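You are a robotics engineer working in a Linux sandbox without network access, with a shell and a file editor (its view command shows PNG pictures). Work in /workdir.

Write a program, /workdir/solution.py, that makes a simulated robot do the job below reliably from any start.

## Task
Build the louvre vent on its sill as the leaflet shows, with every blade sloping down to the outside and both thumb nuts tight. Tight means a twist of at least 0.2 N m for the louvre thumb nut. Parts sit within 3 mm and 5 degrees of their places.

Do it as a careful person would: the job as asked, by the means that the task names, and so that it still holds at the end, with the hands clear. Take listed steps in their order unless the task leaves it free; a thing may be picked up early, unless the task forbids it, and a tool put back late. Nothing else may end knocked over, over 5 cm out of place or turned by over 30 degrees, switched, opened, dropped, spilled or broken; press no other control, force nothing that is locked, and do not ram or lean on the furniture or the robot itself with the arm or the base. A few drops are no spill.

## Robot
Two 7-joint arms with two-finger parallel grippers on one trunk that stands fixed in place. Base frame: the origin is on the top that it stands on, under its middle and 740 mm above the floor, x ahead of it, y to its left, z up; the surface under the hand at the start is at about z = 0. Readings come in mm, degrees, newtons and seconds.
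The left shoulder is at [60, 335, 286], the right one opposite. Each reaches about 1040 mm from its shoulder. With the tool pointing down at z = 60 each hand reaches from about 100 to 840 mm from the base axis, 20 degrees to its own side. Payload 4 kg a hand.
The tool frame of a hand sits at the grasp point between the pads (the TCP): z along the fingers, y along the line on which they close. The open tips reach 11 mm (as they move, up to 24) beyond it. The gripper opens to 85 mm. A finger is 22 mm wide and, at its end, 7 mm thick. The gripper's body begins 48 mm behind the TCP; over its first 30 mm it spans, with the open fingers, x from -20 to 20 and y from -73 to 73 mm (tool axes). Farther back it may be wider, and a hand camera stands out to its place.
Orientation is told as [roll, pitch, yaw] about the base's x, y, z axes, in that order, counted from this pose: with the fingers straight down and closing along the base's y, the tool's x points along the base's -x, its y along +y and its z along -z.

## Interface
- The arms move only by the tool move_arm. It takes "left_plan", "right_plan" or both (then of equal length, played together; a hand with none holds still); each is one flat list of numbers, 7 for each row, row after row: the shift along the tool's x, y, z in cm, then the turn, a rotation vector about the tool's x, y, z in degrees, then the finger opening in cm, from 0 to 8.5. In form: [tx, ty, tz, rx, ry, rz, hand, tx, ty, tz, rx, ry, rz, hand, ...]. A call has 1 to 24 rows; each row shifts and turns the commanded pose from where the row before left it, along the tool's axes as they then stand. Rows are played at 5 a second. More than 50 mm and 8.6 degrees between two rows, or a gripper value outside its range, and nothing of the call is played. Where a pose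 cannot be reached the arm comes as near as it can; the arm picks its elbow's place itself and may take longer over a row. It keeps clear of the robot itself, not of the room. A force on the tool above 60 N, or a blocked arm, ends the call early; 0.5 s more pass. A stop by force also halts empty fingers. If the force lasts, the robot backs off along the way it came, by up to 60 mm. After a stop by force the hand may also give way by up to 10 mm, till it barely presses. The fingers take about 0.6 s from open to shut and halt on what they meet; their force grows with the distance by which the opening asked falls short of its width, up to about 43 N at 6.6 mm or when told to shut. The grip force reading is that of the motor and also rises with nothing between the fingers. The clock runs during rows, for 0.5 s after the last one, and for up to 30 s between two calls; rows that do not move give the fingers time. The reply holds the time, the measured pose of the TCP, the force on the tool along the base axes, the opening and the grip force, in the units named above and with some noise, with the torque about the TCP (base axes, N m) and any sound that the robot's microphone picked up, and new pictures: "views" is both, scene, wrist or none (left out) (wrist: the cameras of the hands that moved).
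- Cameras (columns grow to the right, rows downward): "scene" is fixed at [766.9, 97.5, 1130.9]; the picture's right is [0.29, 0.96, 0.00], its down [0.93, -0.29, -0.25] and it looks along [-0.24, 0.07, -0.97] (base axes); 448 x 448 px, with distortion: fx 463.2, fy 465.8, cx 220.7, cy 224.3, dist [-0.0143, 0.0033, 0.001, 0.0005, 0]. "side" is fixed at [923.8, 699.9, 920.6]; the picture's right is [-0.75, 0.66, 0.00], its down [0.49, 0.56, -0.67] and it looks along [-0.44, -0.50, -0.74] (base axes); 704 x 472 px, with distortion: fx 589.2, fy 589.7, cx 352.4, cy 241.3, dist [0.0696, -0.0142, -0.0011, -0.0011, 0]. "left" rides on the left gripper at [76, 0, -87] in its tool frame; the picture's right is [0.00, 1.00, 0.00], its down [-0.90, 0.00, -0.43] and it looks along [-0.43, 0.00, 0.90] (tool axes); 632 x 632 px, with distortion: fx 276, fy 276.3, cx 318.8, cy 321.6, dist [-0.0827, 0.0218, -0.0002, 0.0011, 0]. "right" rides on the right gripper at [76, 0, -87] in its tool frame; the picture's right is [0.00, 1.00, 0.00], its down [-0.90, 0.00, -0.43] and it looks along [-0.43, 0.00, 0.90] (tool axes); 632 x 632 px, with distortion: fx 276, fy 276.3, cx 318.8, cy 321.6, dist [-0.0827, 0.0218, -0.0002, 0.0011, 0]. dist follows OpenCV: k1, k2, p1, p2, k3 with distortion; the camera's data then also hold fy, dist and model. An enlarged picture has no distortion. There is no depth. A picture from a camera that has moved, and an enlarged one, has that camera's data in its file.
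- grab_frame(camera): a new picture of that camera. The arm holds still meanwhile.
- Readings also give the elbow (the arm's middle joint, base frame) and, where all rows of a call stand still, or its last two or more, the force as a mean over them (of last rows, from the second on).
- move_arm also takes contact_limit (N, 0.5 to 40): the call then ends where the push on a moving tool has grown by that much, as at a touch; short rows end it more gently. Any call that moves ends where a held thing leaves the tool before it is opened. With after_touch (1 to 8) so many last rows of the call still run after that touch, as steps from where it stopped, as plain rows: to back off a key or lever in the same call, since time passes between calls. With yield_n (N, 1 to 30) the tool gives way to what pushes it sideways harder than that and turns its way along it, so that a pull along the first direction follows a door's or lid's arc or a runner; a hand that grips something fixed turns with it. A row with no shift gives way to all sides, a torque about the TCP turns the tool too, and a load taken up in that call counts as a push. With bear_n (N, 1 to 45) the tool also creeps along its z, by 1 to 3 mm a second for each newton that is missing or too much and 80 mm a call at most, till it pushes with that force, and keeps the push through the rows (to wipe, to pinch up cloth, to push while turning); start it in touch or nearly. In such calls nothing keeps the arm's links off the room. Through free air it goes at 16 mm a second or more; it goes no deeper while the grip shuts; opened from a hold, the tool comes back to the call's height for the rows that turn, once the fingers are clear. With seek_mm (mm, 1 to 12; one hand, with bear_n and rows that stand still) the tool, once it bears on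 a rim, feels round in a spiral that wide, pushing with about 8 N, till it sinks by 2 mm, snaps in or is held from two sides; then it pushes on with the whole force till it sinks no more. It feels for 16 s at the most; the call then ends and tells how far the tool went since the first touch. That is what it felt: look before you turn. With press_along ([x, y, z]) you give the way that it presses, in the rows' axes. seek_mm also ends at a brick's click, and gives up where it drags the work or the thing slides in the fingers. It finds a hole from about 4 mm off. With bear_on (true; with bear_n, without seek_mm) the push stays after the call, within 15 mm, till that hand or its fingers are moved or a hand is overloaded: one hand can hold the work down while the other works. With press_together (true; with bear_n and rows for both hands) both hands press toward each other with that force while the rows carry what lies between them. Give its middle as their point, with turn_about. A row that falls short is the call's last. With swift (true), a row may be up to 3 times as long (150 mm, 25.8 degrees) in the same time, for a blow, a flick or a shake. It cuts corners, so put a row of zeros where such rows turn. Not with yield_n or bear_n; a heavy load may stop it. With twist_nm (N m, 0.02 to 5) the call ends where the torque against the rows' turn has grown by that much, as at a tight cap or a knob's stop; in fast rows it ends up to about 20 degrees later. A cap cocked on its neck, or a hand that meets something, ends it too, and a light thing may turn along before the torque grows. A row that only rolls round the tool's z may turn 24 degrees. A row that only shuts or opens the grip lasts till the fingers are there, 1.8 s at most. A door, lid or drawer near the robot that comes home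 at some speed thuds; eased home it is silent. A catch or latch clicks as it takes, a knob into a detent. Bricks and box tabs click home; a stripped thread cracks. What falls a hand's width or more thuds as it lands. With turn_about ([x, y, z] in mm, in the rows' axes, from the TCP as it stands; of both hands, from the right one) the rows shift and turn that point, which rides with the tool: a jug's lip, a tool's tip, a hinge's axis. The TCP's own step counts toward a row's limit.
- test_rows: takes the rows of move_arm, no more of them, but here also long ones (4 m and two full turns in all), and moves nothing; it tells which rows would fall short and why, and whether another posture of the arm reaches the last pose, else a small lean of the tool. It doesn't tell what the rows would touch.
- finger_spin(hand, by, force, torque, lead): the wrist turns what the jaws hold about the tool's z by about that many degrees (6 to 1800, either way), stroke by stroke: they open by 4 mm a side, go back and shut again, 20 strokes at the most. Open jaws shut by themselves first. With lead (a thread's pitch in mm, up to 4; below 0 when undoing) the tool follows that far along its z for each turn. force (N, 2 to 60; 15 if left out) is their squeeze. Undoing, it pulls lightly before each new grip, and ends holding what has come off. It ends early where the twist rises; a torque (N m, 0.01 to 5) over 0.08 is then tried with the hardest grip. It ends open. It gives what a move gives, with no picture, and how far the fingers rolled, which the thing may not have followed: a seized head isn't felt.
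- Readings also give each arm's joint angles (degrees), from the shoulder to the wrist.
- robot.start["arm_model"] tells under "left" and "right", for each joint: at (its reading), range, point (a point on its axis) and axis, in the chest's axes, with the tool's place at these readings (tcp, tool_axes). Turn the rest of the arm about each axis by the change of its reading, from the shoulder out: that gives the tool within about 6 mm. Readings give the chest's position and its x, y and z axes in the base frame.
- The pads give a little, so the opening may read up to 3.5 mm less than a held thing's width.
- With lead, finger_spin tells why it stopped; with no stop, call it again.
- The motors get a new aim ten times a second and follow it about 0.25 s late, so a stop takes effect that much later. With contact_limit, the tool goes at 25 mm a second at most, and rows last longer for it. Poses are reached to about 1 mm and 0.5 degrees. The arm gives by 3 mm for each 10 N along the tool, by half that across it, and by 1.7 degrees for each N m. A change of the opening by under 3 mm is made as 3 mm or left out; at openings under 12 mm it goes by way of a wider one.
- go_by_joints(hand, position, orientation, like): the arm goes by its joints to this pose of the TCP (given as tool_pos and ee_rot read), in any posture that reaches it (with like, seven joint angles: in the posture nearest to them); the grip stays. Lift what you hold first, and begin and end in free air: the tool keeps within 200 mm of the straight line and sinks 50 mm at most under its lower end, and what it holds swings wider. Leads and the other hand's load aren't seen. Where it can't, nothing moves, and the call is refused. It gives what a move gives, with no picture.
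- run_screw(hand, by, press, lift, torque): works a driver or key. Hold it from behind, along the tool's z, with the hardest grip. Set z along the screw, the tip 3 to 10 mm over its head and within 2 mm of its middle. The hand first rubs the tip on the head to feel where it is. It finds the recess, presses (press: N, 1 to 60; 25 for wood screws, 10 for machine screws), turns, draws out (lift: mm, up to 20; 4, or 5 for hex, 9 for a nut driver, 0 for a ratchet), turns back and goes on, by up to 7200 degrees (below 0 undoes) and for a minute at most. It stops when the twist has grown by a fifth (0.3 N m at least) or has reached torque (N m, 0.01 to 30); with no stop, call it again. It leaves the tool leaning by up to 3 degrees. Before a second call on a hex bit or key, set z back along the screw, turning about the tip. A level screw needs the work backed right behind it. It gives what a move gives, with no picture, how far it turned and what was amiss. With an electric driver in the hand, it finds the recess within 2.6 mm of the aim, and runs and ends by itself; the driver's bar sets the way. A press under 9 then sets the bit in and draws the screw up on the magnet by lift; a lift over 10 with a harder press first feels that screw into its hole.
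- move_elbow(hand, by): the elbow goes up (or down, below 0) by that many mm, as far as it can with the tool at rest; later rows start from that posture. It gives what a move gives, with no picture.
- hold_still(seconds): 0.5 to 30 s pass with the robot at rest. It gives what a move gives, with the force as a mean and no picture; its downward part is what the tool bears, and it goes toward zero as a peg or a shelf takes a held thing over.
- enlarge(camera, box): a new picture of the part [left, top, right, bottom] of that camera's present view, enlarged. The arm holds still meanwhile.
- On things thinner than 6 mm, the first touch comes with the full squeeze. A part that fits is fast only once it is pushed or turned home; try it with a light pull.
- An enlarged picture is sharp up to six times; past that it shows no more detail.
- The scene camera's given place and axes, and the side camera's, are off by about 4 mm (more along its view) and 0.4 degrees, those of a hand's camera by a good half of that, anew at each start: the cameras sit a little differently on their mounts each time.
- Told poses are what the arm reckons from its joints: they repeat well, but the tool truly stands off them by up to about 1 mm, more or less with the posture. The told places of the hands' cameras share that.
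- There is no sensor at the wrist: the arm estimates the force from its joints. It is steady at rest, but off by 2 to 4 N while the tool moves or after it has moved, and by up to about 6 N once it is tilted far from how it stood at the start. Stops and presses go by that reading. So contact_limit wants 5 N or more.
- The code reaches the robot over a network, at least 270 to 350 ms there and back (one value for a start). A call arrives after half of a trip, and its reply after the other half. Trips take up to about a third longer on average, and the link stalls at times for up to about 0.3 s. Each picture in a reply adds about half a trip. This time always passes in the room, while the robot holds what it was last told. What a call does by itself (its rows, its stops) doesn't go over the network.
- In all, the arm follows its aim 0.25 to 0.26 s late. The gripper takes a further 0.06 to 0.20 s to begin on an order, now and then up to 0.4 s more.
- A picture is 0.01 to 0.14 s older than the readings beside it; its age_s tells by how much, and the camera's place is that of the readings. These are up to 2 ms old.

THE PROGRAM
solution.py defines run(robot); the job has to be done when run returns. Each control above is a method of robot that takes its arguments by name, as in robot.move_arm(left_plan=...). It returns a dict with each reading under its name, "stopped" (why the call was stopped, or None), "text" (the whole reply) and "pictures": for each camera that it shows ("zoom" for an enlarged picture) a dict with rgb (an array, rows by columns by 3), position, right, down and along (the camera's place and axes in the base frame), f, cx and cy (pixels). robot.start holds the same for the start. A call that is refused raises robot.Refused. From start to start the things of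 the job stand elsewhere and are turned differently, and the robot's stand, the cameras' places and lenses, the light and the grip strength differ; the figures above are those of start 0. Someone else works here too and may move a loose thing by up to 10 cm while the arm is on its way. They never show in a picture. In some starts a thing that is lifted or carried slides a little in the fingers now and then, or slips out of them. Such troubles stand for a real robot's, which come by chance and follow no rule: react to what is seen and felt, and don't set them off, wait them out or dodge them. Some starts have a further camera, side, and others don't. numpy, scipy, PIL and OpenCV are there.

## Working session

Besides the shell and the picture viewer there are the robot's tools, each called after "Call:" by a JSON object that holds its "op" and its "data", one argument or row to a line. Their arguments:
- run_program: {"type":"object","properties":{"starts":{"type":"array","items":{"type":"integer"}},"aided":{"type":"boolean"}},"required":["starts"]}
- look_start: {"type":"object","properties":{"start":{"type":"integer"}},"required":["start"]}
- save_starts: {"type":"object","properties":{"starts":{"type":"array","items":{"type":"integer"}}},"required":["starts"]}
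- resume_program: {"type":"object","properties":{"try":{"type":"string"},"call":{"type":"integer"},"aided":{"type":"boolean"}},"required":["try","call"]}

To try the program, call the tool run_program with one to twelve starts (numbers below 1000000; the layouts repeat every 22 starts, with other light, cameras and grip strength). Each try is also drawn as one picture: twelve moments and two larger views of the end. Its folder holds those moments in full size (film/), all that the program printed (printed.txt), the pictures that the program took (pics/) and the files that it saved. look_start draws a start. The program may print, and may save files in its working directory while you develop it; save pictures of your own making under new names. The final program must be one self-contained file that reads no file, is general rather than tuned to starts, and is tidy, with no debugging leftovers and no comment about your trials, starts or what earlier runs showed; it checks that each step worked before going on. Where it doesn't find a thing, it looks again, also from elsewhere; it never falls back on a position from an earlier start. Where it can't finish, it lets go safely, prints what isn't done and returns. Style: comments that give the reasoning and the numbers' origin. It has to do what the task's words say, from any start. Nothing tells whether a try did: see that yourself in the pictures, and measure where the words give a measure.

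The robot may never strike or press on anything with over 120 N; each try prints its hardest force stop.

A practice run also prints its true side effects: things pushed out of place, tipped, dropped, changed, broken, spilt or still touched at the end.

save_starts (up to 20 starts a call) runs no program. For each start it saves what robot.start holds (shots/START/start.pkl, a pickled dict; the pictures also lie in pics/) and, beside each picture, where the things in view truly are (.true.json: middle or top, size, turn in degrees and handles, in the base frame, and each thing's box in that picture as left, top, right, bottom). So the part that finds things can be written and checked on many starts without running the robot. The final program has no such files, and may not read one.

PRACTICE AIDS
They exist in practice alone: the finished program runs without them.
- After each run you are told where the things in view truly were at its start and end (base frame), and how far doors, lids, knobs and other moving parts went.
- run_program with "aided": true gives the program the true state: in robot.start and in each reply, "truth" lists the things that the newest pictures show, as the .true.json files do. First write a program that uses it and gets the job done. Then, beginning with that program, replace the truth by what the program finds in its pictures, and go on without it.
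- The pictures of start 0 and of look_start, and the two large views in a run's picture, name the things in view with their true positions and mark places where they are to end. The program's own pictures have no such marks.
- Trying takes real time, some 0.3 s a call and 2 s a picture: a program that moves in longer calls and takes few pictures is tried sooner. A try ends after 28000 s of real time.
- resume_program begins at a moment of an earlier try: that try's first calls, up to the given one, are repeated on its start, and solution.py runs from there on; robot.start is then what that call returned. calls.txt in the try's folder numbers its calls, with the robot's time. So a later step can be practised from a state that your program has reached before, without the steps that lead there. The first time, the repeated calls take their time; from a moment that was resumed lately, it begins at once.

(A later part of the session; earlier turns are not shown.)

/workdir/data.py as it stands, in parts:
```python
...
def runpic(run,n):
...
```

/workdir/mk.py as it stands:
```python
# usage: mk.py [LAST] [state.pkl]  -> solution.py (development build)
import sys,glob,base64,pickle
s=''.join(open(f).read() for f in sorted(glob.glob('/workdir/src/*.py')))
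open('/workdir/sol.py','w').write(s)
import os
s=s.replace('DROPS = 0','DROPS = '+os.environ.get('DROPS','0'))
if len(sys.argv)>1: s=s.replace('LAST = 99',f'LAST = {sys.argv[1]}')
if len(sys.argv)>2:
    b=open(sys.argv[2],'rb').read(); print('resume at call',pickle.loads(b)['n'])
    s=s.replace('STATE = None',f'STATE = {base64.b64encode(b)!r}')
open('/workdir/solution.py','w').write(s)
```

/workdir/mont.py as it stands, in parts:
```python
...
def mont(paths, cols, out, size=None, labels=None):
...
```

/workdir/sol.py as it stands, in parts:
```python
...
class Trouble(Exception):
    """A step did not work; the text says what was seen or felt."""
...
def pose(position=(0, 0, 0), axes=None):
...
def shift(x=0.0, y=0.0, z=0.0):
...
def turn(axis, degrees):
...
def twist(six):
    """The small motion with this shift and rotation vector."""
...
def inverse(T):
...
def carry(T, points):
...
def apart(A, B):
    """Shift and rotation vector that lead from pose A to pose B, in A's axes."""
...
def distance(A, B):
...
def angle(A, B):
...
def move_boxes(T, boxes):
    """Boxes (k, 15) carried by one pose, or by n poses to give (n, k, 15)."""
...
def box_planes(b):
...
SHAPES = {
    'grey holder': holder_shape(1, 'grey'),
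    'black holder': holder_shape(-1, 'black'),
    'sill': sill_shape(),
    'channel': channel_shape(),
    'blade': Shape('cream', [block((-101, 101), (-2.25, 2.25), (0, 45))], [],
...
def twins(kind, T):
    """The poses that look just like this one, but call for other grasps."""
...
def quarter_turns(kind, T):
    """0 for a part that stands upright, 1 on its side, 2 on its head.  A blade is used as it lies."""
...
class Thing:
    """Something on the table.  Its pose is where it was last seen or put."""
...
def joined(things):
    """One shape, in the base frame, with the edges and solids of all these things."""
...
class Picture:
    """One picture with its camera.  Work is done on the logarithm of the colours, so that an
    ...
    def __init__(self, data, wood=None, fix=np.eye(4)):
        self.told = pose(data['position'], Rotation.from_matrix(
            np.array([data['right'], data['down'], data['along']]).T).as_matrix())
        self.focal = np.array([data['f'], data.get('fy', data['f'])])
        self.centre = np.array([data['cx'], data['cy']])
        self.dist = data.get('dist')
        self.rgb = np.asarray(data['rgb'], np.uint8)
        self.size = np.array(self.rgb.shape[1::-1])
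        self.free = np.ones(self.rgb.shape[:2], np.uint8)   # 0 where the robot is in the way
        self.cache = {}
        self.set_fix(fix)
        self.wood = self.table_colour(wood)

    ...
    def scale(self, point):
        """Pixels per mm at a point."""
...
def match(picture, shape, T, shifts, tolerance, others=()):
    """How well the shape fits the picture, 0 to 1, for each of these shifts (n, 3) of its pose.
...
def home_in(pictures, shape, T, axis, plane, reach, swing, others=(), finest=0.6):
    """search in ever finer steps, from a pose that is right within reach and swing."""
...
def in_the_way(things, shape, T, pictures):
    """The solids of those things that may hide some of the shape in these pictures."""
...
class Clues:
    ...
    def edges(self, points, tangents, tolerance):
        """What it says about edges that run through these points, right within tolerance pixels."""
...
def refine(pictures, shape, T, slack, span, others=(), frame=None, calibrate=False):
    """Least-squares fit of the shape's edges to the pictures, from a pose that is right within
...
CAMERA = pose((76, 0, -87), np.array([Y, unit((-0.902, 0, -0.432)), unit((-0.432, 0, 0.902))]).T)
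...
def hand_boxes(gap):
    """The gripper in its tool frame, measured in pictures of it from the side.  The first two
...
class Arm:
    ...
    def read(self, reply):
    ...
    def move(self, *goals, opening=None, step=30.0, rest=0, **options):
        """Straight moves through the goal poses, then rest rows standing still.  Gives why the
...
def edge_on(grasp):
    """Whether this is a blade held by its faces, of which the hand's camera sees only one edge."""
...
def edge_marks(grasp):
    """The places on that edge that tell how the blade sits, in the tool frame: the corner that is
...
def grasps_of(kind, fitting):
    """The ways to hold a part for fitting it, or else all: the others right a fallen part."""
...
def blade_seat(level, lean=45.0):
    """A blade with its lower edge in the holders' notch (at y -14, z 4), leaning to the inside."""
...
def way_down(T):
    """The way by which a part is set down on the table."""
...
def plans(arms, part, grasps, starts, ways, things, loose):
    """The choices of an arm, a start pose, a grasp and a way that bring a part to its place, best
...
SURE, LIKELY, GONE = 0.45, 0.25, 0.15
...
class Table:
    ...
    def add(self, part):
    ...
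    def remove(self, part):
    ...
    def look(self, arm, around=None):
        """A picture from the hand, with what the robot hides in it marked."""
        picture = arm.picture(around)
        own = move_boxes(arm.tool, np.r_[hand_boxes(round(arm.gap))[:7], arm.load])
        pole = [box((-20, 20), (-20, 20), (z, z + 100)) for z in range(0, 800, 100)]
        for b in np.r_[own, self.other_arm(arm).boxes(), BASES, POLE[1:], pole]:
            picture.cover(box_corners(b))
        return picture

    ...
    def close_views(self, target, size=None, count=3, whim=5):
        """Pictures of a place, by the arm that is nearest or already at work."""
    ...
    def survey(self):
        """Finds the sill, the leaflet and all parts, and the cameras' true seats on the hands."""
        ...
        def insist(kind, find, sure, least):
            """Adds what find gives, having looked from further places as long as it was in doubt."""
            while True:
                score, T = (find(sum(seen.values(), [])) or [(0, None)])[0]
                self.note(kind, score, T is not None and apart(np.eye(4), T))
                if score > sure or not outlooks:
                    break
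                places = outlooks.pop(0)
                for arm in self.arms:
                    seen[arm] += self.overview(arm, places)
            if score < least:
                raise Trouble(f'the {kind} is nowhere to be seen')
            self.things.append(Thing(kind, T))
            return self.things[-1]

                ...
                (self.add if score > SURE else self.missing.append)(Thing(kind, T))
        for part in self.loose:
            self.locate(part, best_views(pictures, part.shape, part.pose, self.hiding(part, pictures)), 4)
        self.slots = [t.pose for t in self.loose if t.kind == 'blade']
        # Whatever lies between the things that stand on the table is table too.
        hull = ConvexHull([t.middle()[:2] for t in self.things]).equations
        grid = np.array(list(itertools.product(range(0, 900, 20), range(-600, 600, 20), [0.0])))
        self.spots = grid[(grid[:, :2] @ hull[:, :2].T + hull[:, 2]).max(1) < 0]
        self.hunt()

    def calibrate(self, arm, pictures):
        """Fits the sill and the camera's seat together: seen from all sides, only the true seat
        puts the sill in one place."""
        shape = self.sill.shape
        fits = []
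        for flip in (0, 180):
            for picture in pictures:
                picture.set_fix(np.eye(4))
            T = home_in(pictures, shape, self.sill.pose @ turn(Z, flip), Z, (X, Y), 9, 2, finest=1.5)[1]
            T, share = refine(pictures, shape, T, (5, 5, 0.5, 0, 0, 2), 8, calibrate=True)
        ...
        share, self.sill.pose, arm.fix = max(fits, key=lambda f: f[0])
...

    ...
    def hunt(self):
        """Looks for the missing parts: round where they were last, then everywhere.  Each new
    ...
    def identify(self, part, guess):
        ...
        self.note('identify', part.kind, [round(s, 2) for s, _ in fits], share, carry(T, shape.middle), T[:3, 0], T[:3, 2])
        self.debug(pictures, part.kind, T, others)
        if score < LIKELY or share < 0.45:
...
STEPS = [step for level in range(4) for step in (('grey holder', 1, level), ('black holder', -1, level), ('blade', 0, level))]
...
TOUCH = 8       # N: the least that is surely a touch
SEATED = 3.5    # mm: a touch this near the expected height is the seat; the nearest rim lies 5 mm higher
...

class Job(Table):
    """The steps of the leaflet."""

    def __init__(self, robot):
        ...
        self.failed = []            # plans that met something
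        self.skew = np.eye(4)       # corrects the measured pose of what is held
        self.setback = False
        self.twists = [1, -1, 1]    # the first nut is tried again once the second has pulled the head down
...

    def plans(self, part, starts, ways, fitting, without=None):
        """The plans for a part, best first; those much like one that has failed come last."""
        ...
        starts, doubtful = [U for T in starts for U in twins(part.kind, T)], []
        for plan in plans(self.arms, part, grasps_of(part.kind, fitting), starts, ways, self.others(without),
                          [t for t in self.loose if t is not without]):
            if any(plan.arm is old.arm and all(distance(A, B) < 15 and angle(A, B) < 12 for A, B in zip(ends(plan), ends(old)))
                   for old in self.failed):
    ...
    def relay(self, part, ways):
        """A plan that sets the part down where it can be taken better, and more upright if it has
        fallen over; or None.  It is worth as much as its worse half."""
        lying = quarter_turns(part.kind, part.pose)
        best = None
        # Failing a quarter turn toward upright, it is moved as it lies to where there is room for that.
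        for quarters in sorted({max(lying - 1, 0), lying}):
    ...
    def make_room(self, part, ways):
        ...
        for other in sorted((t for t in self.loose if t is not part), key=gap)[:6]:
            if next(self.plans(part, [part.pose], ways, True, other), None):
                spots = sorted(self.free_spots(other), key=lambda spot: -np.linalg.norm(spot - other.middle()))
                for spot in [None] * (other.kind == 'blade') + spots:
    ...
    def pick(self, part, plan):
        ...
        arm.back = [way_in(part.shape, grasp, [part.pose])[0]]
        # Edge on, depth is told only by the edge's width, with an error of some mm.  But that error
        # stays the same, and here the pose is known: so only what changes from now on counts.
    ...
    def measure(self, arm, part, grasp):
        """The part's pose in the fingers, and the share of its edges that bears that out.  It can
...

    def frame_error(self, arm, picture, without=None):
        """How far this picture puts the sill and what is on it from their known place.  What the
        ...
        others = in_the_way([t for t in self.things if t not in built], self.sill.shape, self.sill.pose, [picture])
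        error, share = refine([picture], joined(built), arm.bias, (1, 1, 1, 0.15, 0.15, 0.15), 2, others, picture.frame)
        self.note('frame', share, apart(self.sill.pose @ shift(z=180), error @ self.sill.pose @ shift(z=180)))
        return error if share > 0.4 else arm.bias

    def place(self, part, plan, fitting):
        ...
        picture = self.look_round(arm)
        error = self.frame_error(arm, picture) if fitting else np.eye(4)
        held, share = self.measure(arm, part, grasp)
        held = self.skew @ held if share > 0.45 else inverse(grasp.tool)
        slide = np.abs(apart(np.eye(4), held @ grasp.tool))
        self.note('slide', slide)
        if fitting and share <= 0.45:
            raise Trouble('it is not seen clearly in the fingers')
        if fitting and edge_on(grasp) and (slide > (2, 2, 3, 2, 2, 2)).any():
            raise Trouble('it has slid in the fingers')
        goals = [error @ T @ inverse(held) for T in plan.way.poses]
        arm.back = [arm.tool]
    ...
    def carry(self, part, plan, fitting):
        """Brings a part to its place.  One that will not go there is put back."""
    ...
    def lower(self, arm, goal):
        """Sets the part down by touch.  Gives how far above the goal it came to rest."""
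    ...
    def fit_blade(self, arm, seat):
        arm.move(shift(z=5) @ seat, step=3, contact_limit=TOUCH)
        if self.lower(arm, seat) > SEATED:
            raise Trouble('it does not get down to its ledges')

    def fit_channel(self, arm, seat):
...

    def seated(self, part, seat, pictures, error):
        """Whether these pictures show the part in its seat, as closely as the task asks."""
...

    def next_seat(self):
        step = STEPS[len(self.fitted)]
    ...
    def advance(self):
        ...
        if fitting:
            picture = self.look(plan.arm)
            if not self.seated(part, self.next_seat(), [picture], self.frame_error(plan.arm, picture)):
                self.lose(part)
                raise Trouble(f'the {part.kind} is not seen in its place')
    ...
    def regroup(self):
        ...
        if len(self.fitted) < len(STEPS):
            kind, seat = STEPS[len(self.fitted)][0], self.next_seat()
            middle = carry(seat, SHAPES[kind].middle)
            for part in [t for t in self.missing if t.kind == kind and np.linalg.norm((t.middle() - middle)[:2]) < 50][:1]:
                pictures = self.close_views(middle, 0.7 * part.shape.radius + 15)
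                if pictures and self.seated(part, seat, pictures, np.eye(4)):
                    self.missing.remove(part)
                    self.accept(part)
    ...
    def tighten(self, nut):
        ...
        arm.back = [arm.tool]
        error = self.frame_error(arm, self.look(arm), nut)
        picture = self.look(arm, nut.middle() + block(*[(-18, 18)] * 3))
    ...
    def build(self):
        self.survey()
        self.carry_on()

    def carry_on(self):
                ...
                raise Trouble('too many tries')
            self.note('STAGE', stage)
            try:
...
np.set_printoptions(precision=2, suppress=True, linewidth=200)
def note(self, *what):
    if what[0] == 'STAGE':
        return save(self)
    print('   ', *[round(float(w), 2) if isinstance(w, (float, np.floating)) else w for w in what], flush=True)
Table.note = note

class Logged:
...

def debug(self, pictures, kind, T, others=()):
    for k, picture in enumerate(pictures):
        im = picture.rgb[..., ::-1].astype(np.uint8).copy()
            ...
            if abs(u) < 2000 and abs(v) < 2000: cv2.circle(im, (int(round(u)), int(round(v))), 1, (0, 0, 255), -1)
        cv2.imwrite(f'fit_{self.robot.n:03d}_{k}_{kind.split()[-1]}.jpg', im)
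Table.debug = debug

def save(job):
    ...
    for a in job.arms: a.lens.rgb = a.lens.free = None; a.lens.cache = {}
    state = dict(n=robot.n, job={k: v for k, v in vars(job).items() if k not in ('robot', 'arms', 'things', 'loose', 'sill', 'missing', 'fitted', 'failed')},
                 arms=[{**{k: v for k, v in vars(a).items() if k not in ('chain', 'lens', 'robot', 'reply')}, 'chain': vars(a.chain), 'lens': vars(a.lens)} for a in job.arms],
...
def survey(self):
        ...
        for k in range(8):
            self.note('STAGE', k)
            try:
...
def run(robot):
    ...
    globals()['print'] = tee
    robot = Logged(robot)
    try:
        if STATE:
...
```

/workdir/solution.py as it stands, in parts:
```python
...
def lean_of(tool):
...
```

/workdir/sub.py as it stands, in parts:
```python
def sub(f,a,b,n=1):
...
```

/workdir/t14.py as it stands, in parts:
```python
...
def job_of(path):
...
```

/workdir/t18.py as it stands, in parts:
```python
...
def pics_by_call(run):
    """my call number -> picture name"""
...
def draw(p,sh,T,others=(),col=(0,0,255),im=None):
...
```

```bash
cd /workdir && cp -r src src_bak_0905 && cat sub.py && sed -i 's/self\.note(/note(/; s/self\.debug(/debug(/' src/f_job.py src/g_build.py && cat > e1.py <<'EOF'
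from sub import sub
import re
# dev
sub('z_', '''def note(self, *what):
    if what[0] == 'STAGE':
        return save(self)''', '''def note(*what):
    if what[0] == 'STAGE':
        return save(what[1])''')
sub('z_', "Table.note = note\n", "")
sub('z_', "def debug(self, pictures, kind, T, others=()):\n", "def debug(pictures, kind, T, others=()):\n")
sub('z_', "{self.robot.n:03d}", "{ROBOT.n:03d}")
sub('z_', "Table.debug = debug\n", "")
sub('z_', "    robot = Logged(robot)\n", "    robot = globals()['ROBOT'] = Logged(robot)\n")
sub('z_', "self.note('STAGE', k)", "note('STAGE', self)")
sub('z_', "'fitted', 'failed')}", "'fitted', 'failed', 'hold')}")
sub('g_', "note('STAGE', stage)", "note('STAGE', self)")

sub('g_', '''class Job(Table):
    """The steps of the leaflet."""
''', '''class Hold:
    """A part that has just been gripped, and how it sits in the fingers from then on."""

    def __init__(self, arm, part, grasp):
        self.arm, self.shape, self.grasp = arm, part.shape, grasp
        self.kind = part.kind
        self.sits = self.seems = inverse(grasp.tool)    # its pose in the tool frame: truly, and to the camera
        if edge_on(grasp):
            self.gauge(part.pose)

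    def pictures(self):
        spots = edge_marks(self.grasp)[:, None] if edge_on(self.grasp) else [carry(self.sits, self.shape.corners)]
        return [self.arm.picture(carry(self.arm.tool, spot)) for spot in spots]

    def gauge(self, resting_pose):
        """Edge on, depth is told only by the edge's width, with an error of some mm.  But while the
        blade still rests, its height is known, and so its corner tells where it is lengthwise.
        The error stays the same: from then on only what changes counts."""
        def along_pads(T):
            return inverse(self.grasp.tool @ twist(apart(self.grasp.tool, inverse(T) @ tool) * [1, 0, 1, 0, 1, 0]))

        pictures, tool = self.pictures(), self.arm.tool
        T = refine(pictures, self.shape, tool @ along_pads(resting_pose), (0, 1, 0, 0.5, 0, 0.5), 2)[0]
        shifts = np.outer(np.arange(-10, 10, 0.25), T[:3, 0])
        self.sits = self.seems = along_pads(pose(shifts[match(pictures[0], self.shape, T, shifts, 0.3).argmax()]) @ T)
        note('gauge', apart(resting_pose, tool @ self.sits))
        self.seems = self.slide(pictures)[0] @ self.sits

    def slide(self, pictures=None):
        """How the part has moved in the tool frame, and the share of its edges that bears that out.
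        It can slide and turn only along the pads."""
        pictures, tool, shape = pictures or self.pictures(), self.arm.tool, self.shape
        fingers = [box_planes(b) for b in move_boxes(tool, hand_boxes(self.grasp.width)[:7])]
        x, y, z = tool[:3, :3].T
        if edge_on(self.grasp):
            # A wide search alone can be caught by an edge in the background.
            fits = [refine(pictures, shape, tool @ self.seems, (3, 0.5, 2, 0.3, 3, 0.3), span, fingers, tool) for span in (0.8, 4)]
        else:
            starts = [home_in(pictures, shape, tool @ turn(Y, degrees) @ self.seems, y, (x, z), 7, 2.5, fingers, 0.4)[1]
                      for degrees in (0, -5, 5, -10, 10)]
            fits = [refine(pictures, shape, T, (1.5, 0.5, 1.5, 0.3, 2, 0.3), 1.5, fingers, tool) for T in starts]
        # Of poses that fit about as well, the one that calls for the least slide is the likeliest.
        slides = [(inverse(tool) @ T @ inverse(self.seems), share) for T, share in fits]
        slide, share = max(slides, key=lambda s: s[1] - (angle(np.eye(4), s[0]) + distance(np.eye(4), s[0])) / 200)
        note('held', self.kind, [round(s, 2) for _, s in slides], apart(np.eye(4), slide))
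        debug(pictures, self.kind, tool @ slide @ self.seems, fingers)
        return slide, share


class Job(Table):
    """The steps of the leaflet."""
''')
sub('g_', "        self.skew = np.eye(4)       # corrects the measured pose of what is held\n", "        self.hold = None            # of the part that was gripped last\n")
s=open('src/g_build.py').read()
a=s.index("        # Edge on, depth is told only by the edge's width, with an error of some mm.  But that error")
b=s.index("    def frame_error(")
s=s[:a]+"        self.hold = Hold(arm, part, grasp)\n\n"+s[b:]
open('src/g_build.py','w').write(s)
sub('g_', "def frame_error(self, arm, picture, without=None):", "def frame_error(self, picture, without=None):")
sub('g_', "joined(built), arm.bias,", "joined(built), picture.bias,")
sub('g_', "return error if share > 0.4 else arm.bias", "return error if share > 0.4 else picture.bias")
sub('g_', "self.frame_error(arm, self.look(arm), nut)", "self.frame_error(self.look(arm), nut)")
sub('f_', "        picture = arm.picture(around)\n", "        picture = arm.picture(around)\n        picture.bias = arm.bias\n")
sub('c_', "        self.cache = {}\n", "        self.bias = np.eye(4)   # how far off this camera usually sees the sill\n        self.cache = {}\n")
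sub('g_', '''        error = self.frame_error(arm, picture) if fitting else np.eye(4)
        held, share = self.measure(arm, part, grasp)
        held = self.skew @ held if share > 0.45 else inverse(grasp.tool)
        slide = np.abs(apart(np.eye(4), held @ grasp.tool))
        note('slide', slide)
        if fitting and share <= 0.45:
            raise Trouble('it is not seen clearly in the fingers')
        if fitting and edge_on(grasp) and (slide > (2, 2, 3, 2, 2, 2)).any():
            raise Trouble('it has slid in the fingers')
''', '''        error = self.frame_error(picture) if fitting else np.eye(4)
        slide, share = self.hold.slide()
        if fitting and share <= 0.45:
            raise Trouble('it is not seen clearly in the fingers')
        if fitting and edge_on(grasp) and (np.abs(apart(np.eye(4), slide)) > (2, 2, 3, 2, 2, 2)).any():
            raise Trouble('it has slid in the fingers')
        held = slide @ self.hold.sits if share > 0.45 else self.hold.sits
''')
sub('g_', '''        arm.move(shift(z=5) @ seat, step=3, contact_limit=TOUCH)
        if self.lower(arm, seat) > SEATED:
            raise Trouble('it does not get down to its ledges')
''', '''        # An end that lands on a holder turns the blade in the fingers, with too little force to be felt.
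        before = self.hold.slide()[0]
        for height in (24, 5):
            arm.move(shift(z=height) @ seat, step=3, contact_limit=TOUCH)
            slide, share = self.hold.slide()
            if share < 0.45 or angle(before, slide) > 2.5:
                raise Trouble('it does not go between the holders')
        if self.lower(arm, seat) > SEATED:
            raise Trouble('it does not get down to its ledges')
''')
s=open('src/g_build.py').read()
a=s.index("    def seated(")
b=s.index("    def next_seat(")
s=s[:a]+'''    def seated(self, part, pictures):
        """Whether most of these pictures show the part in the next seat, as closely as the task asks."""
        shape, verdicts = part.shape, []
        # What sits on a post or a stud cannot be off sideways, and its height is felt better than seen.
        limits = (3, 3, 3, 5, 5, 5) if part.kind in ('blade', 'channel') else (5, 5, 6, 5, 5, 5)
        for picture in pictures:
            T = self.frame_error(picture) @ self.next_seat()
            others = in_the_way(self.others(part), shape, T, [picture])
            U, share = refine([picture], shape, T, (2, 2, 5, 2, 2, 0) if part.kind == 'nut' else (2,) * 6, 4, others)
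            score = match(picture, shape, U, np.zeros((1, 3)), 1.5 / picture.scale(U[:3, 3]), others)[0]
            off = np.abs(apart(T @ pose(shape.middle), U @ pose(shape.middle)))
            note('seated', part.kind, score, share, apart(T, U))
            debug([picture], part.kind, U, others)
            # The blade below can pass for a missing one, with up to three quarters of the edges.
            verdicts.append(share > (0.8 if part.kind == 'blade' else 0.6) and score > LIKELY and (off < limits).all())
        return 2 * sum(verdicts) > len(verdicts)

'''+s[b:]
open('src/g_build.py','w').write(s)
sub('g_', '''            picture = self.look(plan.arm)
            if not self.seated(part, self.next_seat(), [picture], self.frame_error(plan.arm, picture)):
''', '''            if not self.seated(part, [self.look(plan.arm)]):
''')
sub('g_', '''                pictures = self.close_views(middle, 0.7 * part.shape.radius + 15)
                if pictures and self.seated(part, seat, pictures, np.eye(4)):
''', '''                if self.seated(part, self.close_views(middle, 0.7 * part.shape.radius + 15)):
''')
sub('g_', '''            kind, seat = STEPS[len(self.fitted)][0], self.next_seat()
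            middle = carry(seat, SHAPES[kind].middle)
''', '''            kind = STEPS[len(self.fitted)][0]
            middle = carry(self.next_seat(), SHAPES[kind].middle)
''')
# make_room
sub('g_', "def plans(self, part, starts, ways, fitting, without=None):", "def plans(self, part, starts, ways, fitting):")
sub('g_', '''        for plan in plans(self.arms, part, grasps_of(part.kind, fitting), starts, ways, self.others(without),
                          [t for t in self.loose if t is not without]):
''', '''        for plan in plans(self.arms, part, grasps_of(part.kind, fitting), starts, ways, self.things, self.loose):
''')
sub('g_', '''        lying = quarter_turns(part.kind, part.pose)
        best = None
''', '''        if not next(self.plans(part, [part.pose], [way_down(T) for T in twins(part.kind, part.pose)], False), None):
            return None
        lying = quarter_turns(part.kind, part.pose)
        best = None
''')
sub('g_', '''            if next(self.plans(part, [part.pose], ways, True, other), None):
''', '''            self.remove(other)
            helps = next(self.plans(part, [part.pose], ways, True), None) or self.relay(part, ways)
            self.add(other)
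            if helps:
''')
# first hunt
sub('f_', "        self.hunt()\n\n    def calibrate", "\n    def calibrate")
sub('g_', "        self.survey()\n        self.carry_on()", "        self.survey()\n        self.setback = bool(self.missing)\n        self.carry_on()")
EOF
python3 e1.py && python3 mk.py && cat > t28.py <<'EOF'
# multi-view seat checks, replayed
from t18 import *
import sol
class R: n=0
sol.ROBOT=R; sol.debug=lambda *a:None
for run in ('021_start248','021_start254','022_start331','022_start342'):
    L=[l for l in open(f'runs/{run}/printed.txt') if l.strip()]; by=pics_by_call(run); done=0
    for k,l in enumerate(L):
        if l.startswith('==='): state=int(l.split()[-1]); pics=[]
        if l.startswith('#') and l.split()[1]=='enlarge' and 'state' in dir(): pics.append((int(l.split()[0][1:]),l.split()[2]))
        if l.strip().startswith('seated') and 'frame' not in L[k-1] and done<4:
            done+=1
            job=job_of(f'runs/{run}/state_{state:03d}.pkl'); ps=[]
            for n,name in pics[-3:]:
                arm=job.arms[name=='right']; p=Picture(runpic(run,by[n]),arm.wood,arm.fix); p.bias=arm.bias; ps.append(p)
            print(run,l.strip()); print('  ->',job.seated(Thing(STEPS[len(job.fitted)][0],np.eye(4)),ps))
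EOF
python3 t28.py | grep -v frame
```

```text
def sub(f,a,b,n=1):
    f=f if '/' in f else '/workdir/src/'+[x for x in __import__('os').listdir('/workdir/src') if x.startswith(f)][0]
    s=open(f).read(); assert s.count(a)>=1,(f,a); assert n==0 or s.count(a)==1,('ambiguous',f,a); open(f,'w').write(s.replace(a,b))
021_start248 seated grey holder 0.67 0.63 [ 0.84 -0.24  1.55 -0.61 -0.09  0.  ]
    seated grey holder 0.68 0.98 [ 0.41 -0.11  2.53 -0.03 -0.21 -0.15]
    seated grey holder 0.39 0.82 [ 0.41  0.74  1.62 -0.34  0.08 -0.14]
    seated grey holder 0.63 0.9 [-0.01 -0.07  0.87  0.07  0.   -0.02]
  -> True
021_start254 seated blade 0.34 0.5 [-0.67  2.05  0.67  2.84 -2.65 -0.72]
    seated blade 0.34 0.62 [ 0.01  1.36  0.86  2.39 -1.63 -0.88]
    seated blade 0.19 0.63 [-0.43  1.71  0.97  3.03  1.26  0.53]
    seated blade 0.21 0.7 [-1.27  0.38  1.54 -3.81  1.92  1.65]
  -> False
021_start254 seated blade 0.33 0.47 [-0.67  1.53  1.48  2.55 -1.62 -0.44]
    seated blade 0.32 0.78 [-0.05  1.79  0.22  1.9  -1.08 -0.84]
    seated blade 0.2 0.58 [-0.52  1.83  1.69 -2.3   0.58  1.63]
    seated blade 0.19 0.62 [-2.63  1.17 -1.31  2.11 -1.43 -0.4 ]
  -> False
021_start254 seated blade 0.35 0.49 [-0.02  2.49  0.16  3.45 -2.57 -0.62]
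    seated blade 0.33 0.65 [ 0.04  1.16  0.32  2.25 -1.29 -0.35]
    seated blade 0.19 0.6 [ 0.18  1.73  1.82 -2.63  0.86  1.88]
    seated blade 0.18 0.63 [ 0.39  1.19  1.31  3.28 -0.63 -0.23]
  -> False
021_start254 seated blade 0.34 0.53 [-0.88  0.59  3.34  2.17 -0.    0.2 ]
    seated blade 0.36 0.8 [-0.57  0.54  2.15  1.89 -1.15 -1.14]
    seated blade 0.19 0.65 [-0.19  1.6   1.28  3.05  1.95  0.64]
    seated blade 0.22 0.7 [ 0.32  0.28  1.73 -3.7   0.59  0.77]
  -> False
022_start331 seated black holder 0.54 0.54 [ 0.93 -2.49  0.02 -0.17 -1.73  0.24]
    seated black holder 0.67 0.98 [-0.38 -0.43  0.78 -0.01  0.07  0.08]
    seated black holder 0.51 0.92 [-0.07 -0.37  0.09  0.05 -0.18  0.08]
    seated black holder 0.62 0.94 [ 0.33 -0.55  1.24  0.07  0.05  0.03]
  -> True
022_start331 seated black holder 0.66 0.66 [ 2.23 -0.63  0.5  -0.08 -0.12  1.38]
    seated black holder 0.6 0.96 [1.17 0.35 0.61 0.02 0.05 1.41]
    seated black holder 0.67 0.98 [1.38 0.15 0.66 0.09 0.09 1.39]
    seated black holder 0.5 0.89 [ 0.19  0.66  0.56 -0.01 -0.07  1.33]
  -> True
022_start342 seated blade 0.26 0.38 [ 0.55 -6.6   4.89 -8.79  0.24  0.08]
    seated blade 0.58 0.73 [ 0.88  3.23  3.7  -0.01  0.87  0.83]
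    seated blade 0.17 0.43 [ 2.09 -2.93 -1.61 -1.2   0.01  0.02]
    seated blade 0.18 0.36 [ 0.95 -3.34 -0.45 -1.55 -0.62 -0.3 ]
  -> False
022_start342 seated blade 0.26 0.38 [ 0.94 -6.37  4.47 -8.79  0.38  0.22]
    seated blade 0.61 0.73 [-1.52  4.07  2.41 -0.48 -0.4  -0.43]
    seated blade 0.17 0.45 [ 3.65 -2.03 -2.84 -0.66 -1.73 -0.95]
    seated blade 0.19 0.35 [ 1.25 -3.44 -0.62 -2.26 -0.27 -0.1 ]
  -> False
022_start342 seated blade 0.26 0.38 [ 0.21 -6.26  4.29 -8.16  0.3   0.12]
    seated blade 0.62 0.74 [-1.91  3.28  3.11 -0.28 -0.92 -0.97]
    seated blade 0.16 0.42 [ 1.75 -2.83 -1.82 -1.08  0.12  0.05]
    seated blade 0.18 0.4 [ 0.66 -3.25 -0.68 -2.96 -0.4  -0.18]
  -> False
022_start342 seated blade 0.34 0.53 [-1.   -3.    1.64 -9.1  -0.46 -0.37]
    seated blade 0.53 0.63 [ 0.01  3.19 -0.36  4.88  0.05  0.13]
    seated blade 0.33 0.67 [ 1.14 -2.94  3.19 -8.64 -0.73 -0.52]
    seated blade 0.35 0.63 [-1.83 -2.11  1.85 -8.96  0.4   0.31]
  -> False
```

```bash
cd /workdir && python3 - <<'EOF'
from sub import sub
sub('g_', '''            # The blade below can pass for a missing one, with up to three quarters of the edges.
            verdicts.append(share > (0.8 if''', '''            # The blade below can pass for a missing one, with up to four fifths of the edges.
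            verdicts.append(share > (0.85 if''')
EOF
python3 mk.py 6 runs/022_start342/state_573.pkl && cat >> solution.py <<'EOF'

_g = grasps_of
def grasps_of(kind, fitting):
    return [g for g in _g(kind, fitting) if kind != 'blade' or not fitting or abs(lean_of(g.tool) - 30) < 1]
_lower = Job.lower
def lower(self, arm, goal):
    r = _lower(self, arm, goal); self.hold.slide(); self.look(arm); return r
Job.lower = lower
def regroup(self): raise KeyboardInterrupt
Job.regroup = regroup
EOF
sed -n 570,576p runs/022_start342/calls.txt | cut -c1-150; wc -l runs/022_start342/calls.txt; grep -c REFUSED runs/022_start342/printed.txt
```

```text
resume at call 573
570 2112.1 s go_by_joints
571 2112.5 s enlarge
572 2119.7 s go_by_joints
573 2120.0 s enlarge
574 2137.1 s go_by_joints
575 2137.4 s grab_frame
576 2145.3 s move_arm
729 runs/022_start342/calls.txt
4
```

Call:
{"op": "resume_program", "data": {
  "try": "022_start342",
  "call": 573
}}

```text
start 342: the program ran to its end; ended at 2193 s after 31 calls; force stops 0; side effects: none; picture: runs/023_start342/film.png
truly, at the start (base frame, mm): blade holder middle [532.0, -23.0, 20.0], turned 126.0 degrees; blade holder middle [576.0, 374.0, 20.0], turned 103.0 degrees; louvre blade middle [566.0, 195.0, 31.0], turned 93.0 degrees; blade holder middle [566.0, -90.0, 20.0], turned 96.0 degrees; blade holder middle [527.0, 452.0, 20.0], turned 94.0 degrees; louvre blade middle [531.0, 193.0, 31.0], turned 93.0 degrees; blade holder middle [343.0, -14.0, 20.0], turned 112.0 degrees; blade holder middle [467.0, 347.0, 20.0], turned 94.0 degrees; louvre blade middle [496.0, 192.0, 31.0], turned 93.0 degrees; blade holder middle [438.0, -18.0, 20.0], turned 124.0 degrees; blade holder middle [418.0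, 472.0, 20.0], turned 81.0 degrees; louvre blade middle [461.0, 190.0, 31.0], turned 93.0 degrees; louvre head middle [363.0, 578.0, 6.0], turned 174.0 degrees; jamb channel middle [367.0, -95.0, 80.0], turned 76.0 degrees; jamb channel middle [314.0, 431.0, 80.0], turned -95.0 degrees; louvre thumb nut middle [544.0, -176.0, 8.0], turned 82.0 degrees
truly, at the end (base frame, mm): blade holder middle [350.0, 63.0, 80.0], turned 91.0 degrees; blade holder middle [350.0, 276.0, 40.0], turned 89.0 degrees; louvre blade middle [410.0, 166.0, 15.0], turned -88.0 degrees; blade holder middle [350.0, 64.0, 40.0], turned 90.0 degrees; blade holder middle [350.0, 276.0, 80.0], turned 89.0 degrees; louvre blade middle [418.0, 155.0, 10.0], turned -88.0 degrees; blade holder middle [343.0, -14.0, 20.0], turned 112.0 degrees; blade holder middle [467.0, 347.0, 20.0], turned 94.0 degrees; louvre blade middle [350.0, 170.0, 42.0], turned -90.0 degrees; blade holder middle [499.0, -139.0, 20.0], turned 135.0 degrees; blade holder middle [418.0, 472.0, 20.0], turned 81.0 degrees; louvre blade middle [419.0, 205.0, 8.0], turned 93.0 degrees; louvre head middle [355.0, 580.0, 6.0], turned 174.0 degrees; jamb channel middle [367.0, -95.0, 80.0], turned 76.0 degrees; jamb channel middle [314.0, 431.0, 80.0], turned -95.0 degrees; louvre thumb nut middle [544.0, -176.0, 8.0], turned 82.0 degrees
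                                                                                                                                                                                                                                                                                                                                                                                                                                                                                                                                                                                                                                                                                                                                                                                                                                                                                                                                                                                                                                                                                                                                                                                                                                                                                                                                                                                                                                                                                                                                                                                                                                                                                                                                                                                                                                                                                                                                                                                                                                                                                                                                                                                                                                                                                                                                                                                                                                                                                                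                            
[604] setback: the blade is not seen in its place wall 67 cpu 3 MB 126
```

```bash
cd /workdir && ./lg.sh 023_start342 573 610 b; ls runs/023_start342 | tr '\n' ' '
```

```text
 locate blade 0.82 1.0 [-0.59 -0.39 0. -0. -0. -0.1 ]
#576 2140s left {cl14} [566.7,200.2,110.4] [0.1,30.2,92.5] F [-1.3,-2.0,-0.2] gap 20.7 0.0
 locate blade 0.59 1.0 [-0.62 0.17 0. -0. -0. -0.05]
#578 2144s left {cl14} [567.2,200.2,56.3] [0.1,30.2,92.5] F [0.7,-2.0,0.1] gap 20.7 0.1
#579 2145s left {} [567.1,200.2,56.3] [0.0,30.2,92.5] F [0.9,-2.1,0.1] gap 4.5 25.8
 gauge [-0.5 -0.2 0. 0. 0. 0.03]
 held blade [1.0,0.96] [-0.72 0.54 -1.1 -0.05 0.43 0.06]
#582 2156s left {cl14} [566.5,200.6,281.0] [0.0,30.2,92.5] F [-2.1,-2.4,-0.5] gap 4.5 25.5
 frame 0.41 [-0.38 -0.59 1.07 -0.07 0.06 -0.02]
 held blade [1.0,1.0] [-0.54 0.02 -0.65 0.09 0.17 -0.15]
#588 2170s left {cl14} [337.8,162.2,145.7] [38.7,24.3,-71.9] F [0.7,-2.4,1.5] gap 4.5 25.7
 held blade [1.0,0.98] [-0.76 0.08 -0.14 0.16 0.39 -0.27]
#591 2173s left {cl8} [338.0,162.4,129.9] [39.3,24.2,-71.6] F [1.2,-0.2,0.0] gap 4.5 25.7
 held blade [1.0,0.98] [-0.62 0.04 0.03 0.12 0.26 -0.2 ]
#594 2177s left {cl8} [338.1,161.9,110.7] [39.2,24.2,-71.6] F [0.6,-1.2,0.0] gap 4.5 26.0
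 held blade [1.0,1.0] [-0.79 0.09 -0.13 0.14 0.4 -0.25]
#597 2180s left {cl8} [340.0,162.2,106.2] [40.1,23.9,-71.2] F [4.9,-0.8,5.8] gap 4.5 26.5
 held blade [1.0,0.98] [-1.18 -0. -0.75 0.05 0.83 -0.09]
 at seat [ 0.02 2.25 -1.08 1.01 0.11 0.15]
#601 2184s left {} [340.4,162.5,106.3] [40.4,23.8,-71.0] F [-1.5,-1.7,-0.3] gap 20.7 0.2
#602 2186s left {cl14} [324.3,147.2,127.8] [40.6,23.7,-71.1] F [0.0,-0.9,-0.3] gap 20.7 0.0
#603 2192s left {cl14} [324.5,147.2,268.0] [40.6,23.7,-71.1] F [-1.2,-2.2,1.5] gap 20.7 0.0
 frame 0.92 [-0.76 0.09 0.31 0.04 0.05 -0.09]
 seated blade 0.24 0.53 [ 0.03 2.2 0.81 0.36 -0.87 0.18]
setback: the blade is not seen in its place
=== fitted 5 at call 604
[604] setback: the blade is not seen in its place wall 67 cpu 3 MB 126
calls.txt film film.png fit_581_0_blade.jpg fit_581_1_blade.jpg fit_587_0_blade.jpg fit_587_1_blade.jpg fit_590_0_blade.jpg fit_590_1_blade.jpg fit_593_0_blade.jpg fit_593_1_blade.jpg fit_596_0_blade.jpg fit_596_1_blade.jpg fit_599_0_blade.jpg fit_599_1_blade.jpg fit_604_0_blade.jpg pics printed.txt solution.py state_573.pkl state_604.pkl 
```

```bash
cd /workdir && ls runs/023_start342/pics | grep png | tr '\n' ' '; python3 pv.py 023_start342 3 480 f590_0 f593_0 f596_0 f599_0 600 604
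```

```text
635_zoom.png 637_left.png 639_left.png 643_zoom.png 644_zoom.png 648_left.png 649_zoom.png 650_zoom.png 652_zoom.png 653_zoom.png 655_zoom.png 656_zoom.png 658_zoom.png 659_zoom.png 661_zoom.png 662_zoom.png 663_left.png 667_left.png 
```

View /workdir/v/a.png

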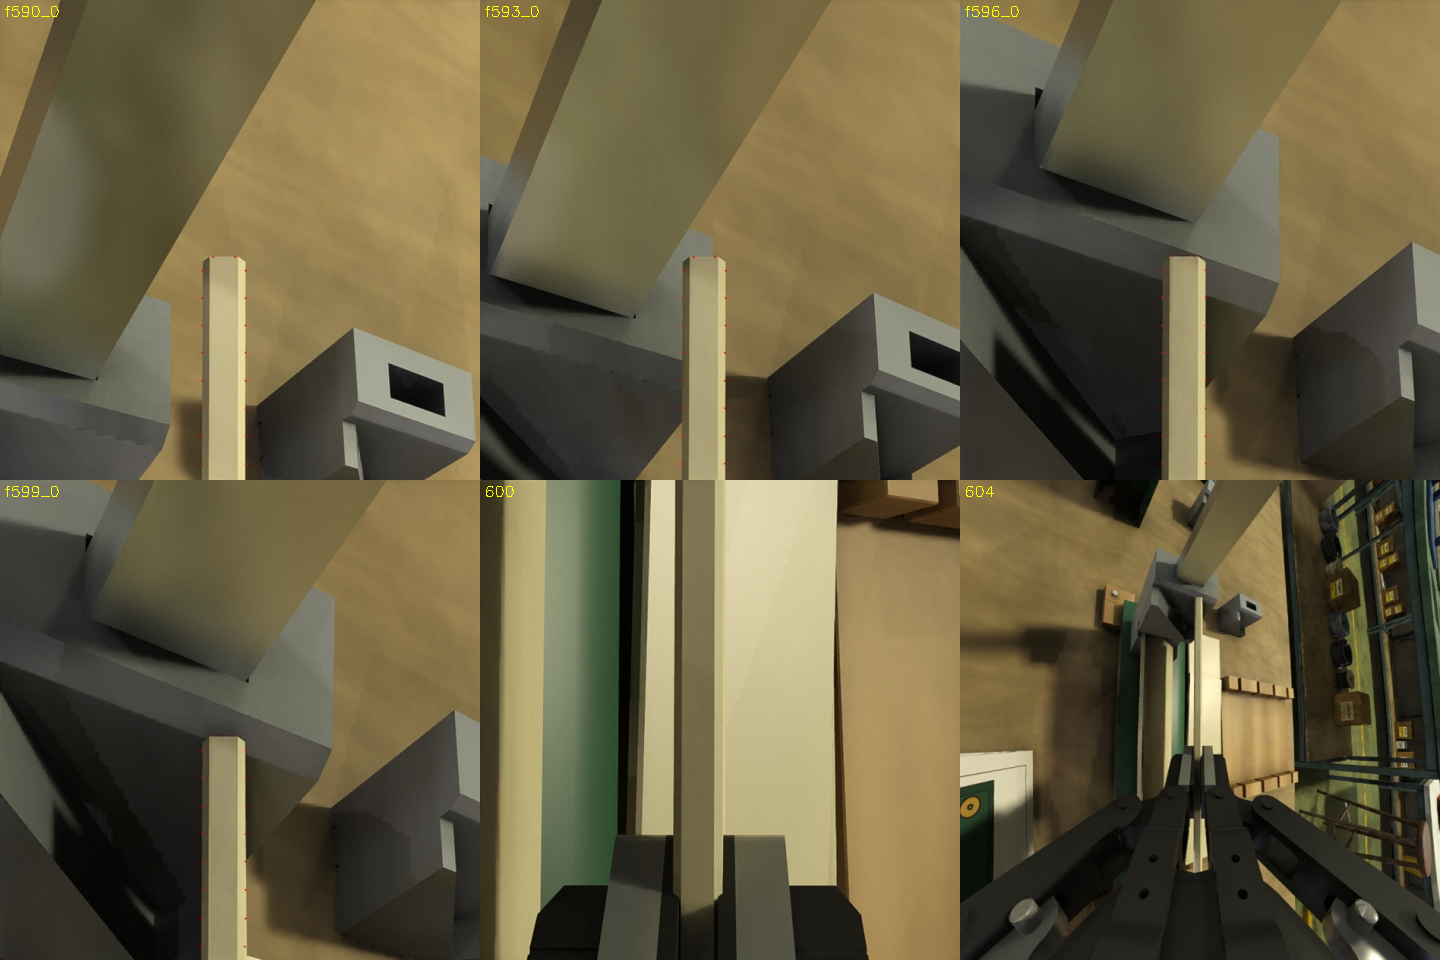

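```bash
cd /workdir && python3 mk.py && cat > t29.py <<'EOF'
from t18 import *
import sol
run='023_start342'; job=job_of('runs/022_start342/state_573.pkl'); arm=job.arms[0]
ims=[]
for name in ('648_left','663_left','661_zoom','667_left'):
    p=Picture(runpic(run,name),arm.wood,arm.fix); p.bias=arm.bias
    built=[job.sill]+job.fitted
    im=draw(p,joined(built),arm.bias)
    im=draw(p,SHAPES['blade'],arm.bias@job.sill.pose@blade_seat(1,35),col=(0,255,0),im=im)
    tool=p.told@inverse(CAMERA)
    print(name,apart(np.eye(4),inverse(job.sill.pose)@tool)[:3],'y axis in sill',(inverse(job.sill.pose)@tool)[:3,1].round(3))
    if 'left' in name: im=im[60:420,140:500]
    ims.append(im)
print(apart(np.eye(4),job.sill.pose),apart(np.eye(4),arm.fix))
mont(ims,2,'v/n1.jpg',720)
EOF
python3 t29.py
```

```text
648_left [ -7.5   10.5  272.61] y axis in sill [-0.   -0.82  0.58]
663_left [ -7.5    9.5  105.74] y axis in sill [ 0.   -0.81  0.59]
661_zoom [ -7.49   9.6  105.84] y axis in sill [ 0.   -0.81  0.59]
667_left [-22.48  25.38 267.7 ] y axis in sill [-0.   -0.8   0.59]
[351.07 169.48   0.02  -0.     0.    89.98] [ 2.54 -0.17  0.22  0.03  0.16 -0.13]
```

View /workdir/v/n1.jpg

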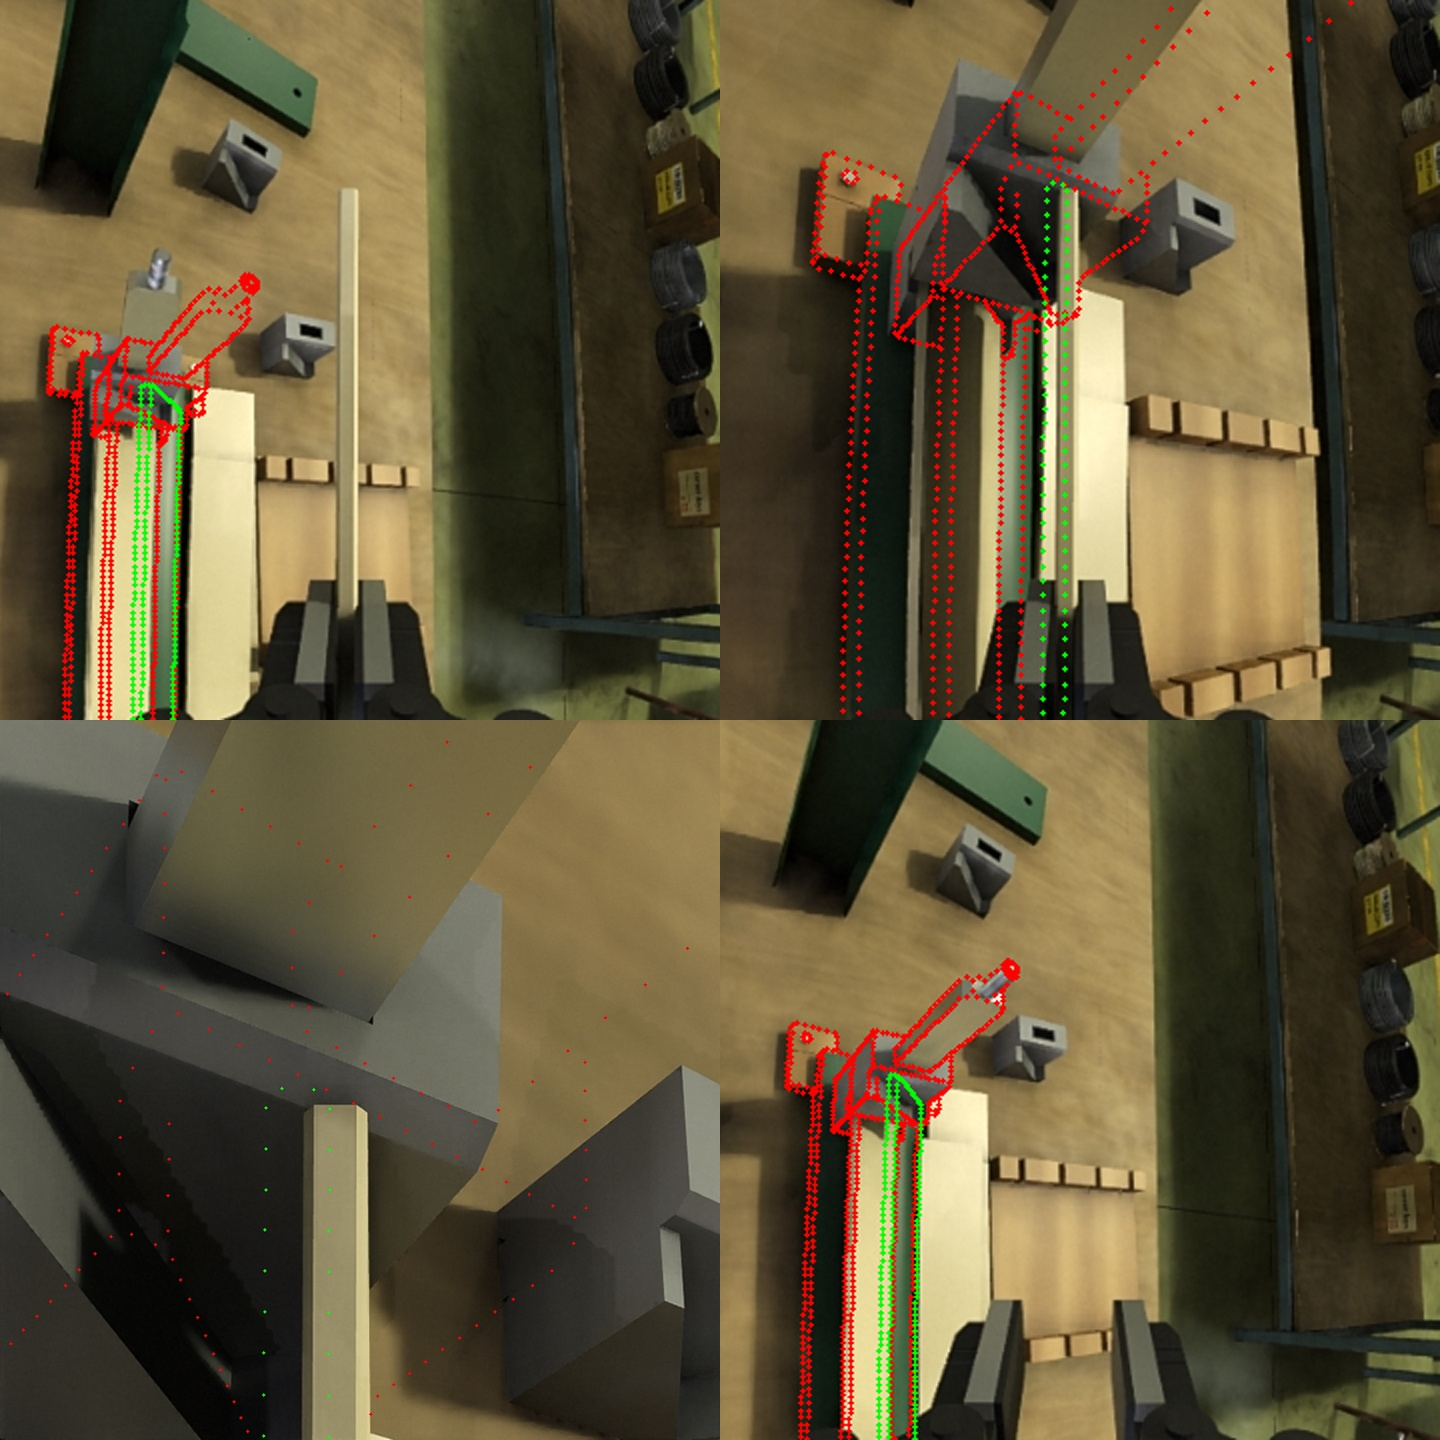

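```bash
cd /workdir && ls runs/023_start342/film; python3 -c "
import cv2,glob
for f in sorted(glob.glob('runs/023_start342/film/*'))[:1]: print(cv2.imread(f).shape)
print(cv2.imread('runs/023_start342/film.png').shape)"; cat runs/023_start342/pics/648_left.json | head -c 900; grep '^#58[2-5]' runs/023_start342/printed.txt | cut -c1-220
```

```text
00_0s.png
01_67s.png
02_111s.png
03_223s.png
04_334s.png
05_516s.png
06_726s.png
07_1069s.png
08_1251s.png
09_1555s.png
10_1831s.png
11_2193s.png
(400, 640, 3)
(1000, 1280, 3)
{"position": [275.3, 184.3, 365.3], "right": [0.8174, -0.0016, 0.5761], "down": [0.0429, -0.997, -0.0637], "along": [0.5745, 0.0769, -0.8149], "f": 276.0, "cx": 318.8, "cy": 321.6, "fy": 276.3, "dist": [-0.0827, 0.0218, -0.0002, 0.0011, 0], "model": "radial", "age_s": 0.02}#582 2156s move_arm left {'contact_limit': 14} [566.5, 200.6, 281.0] [0.0, 30.2, 92.5] F [-2.1, -2.4, -0.5] M [0.24, -0.44, 0.13] gap 4.5 25.5 
#583 2159s go_by_joints left {'dq': 0} [316.9, 175.4, 390.1] [18.4, 20.5, 10.5] F [1.4, 0.0, -0.6] M [0.09, -0.07, -0.03] gap 4.5 26.0 
#584 2163s go_by_joints left {'dq': 1} [339.2, 162.4, 273.1] [39.2, 24.2, -71.7] F [0.2, -0.4, -0.6] M [-0.06, 0.09, 0.01] gap 4.5 26.1 
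#585 grab_frame left
```

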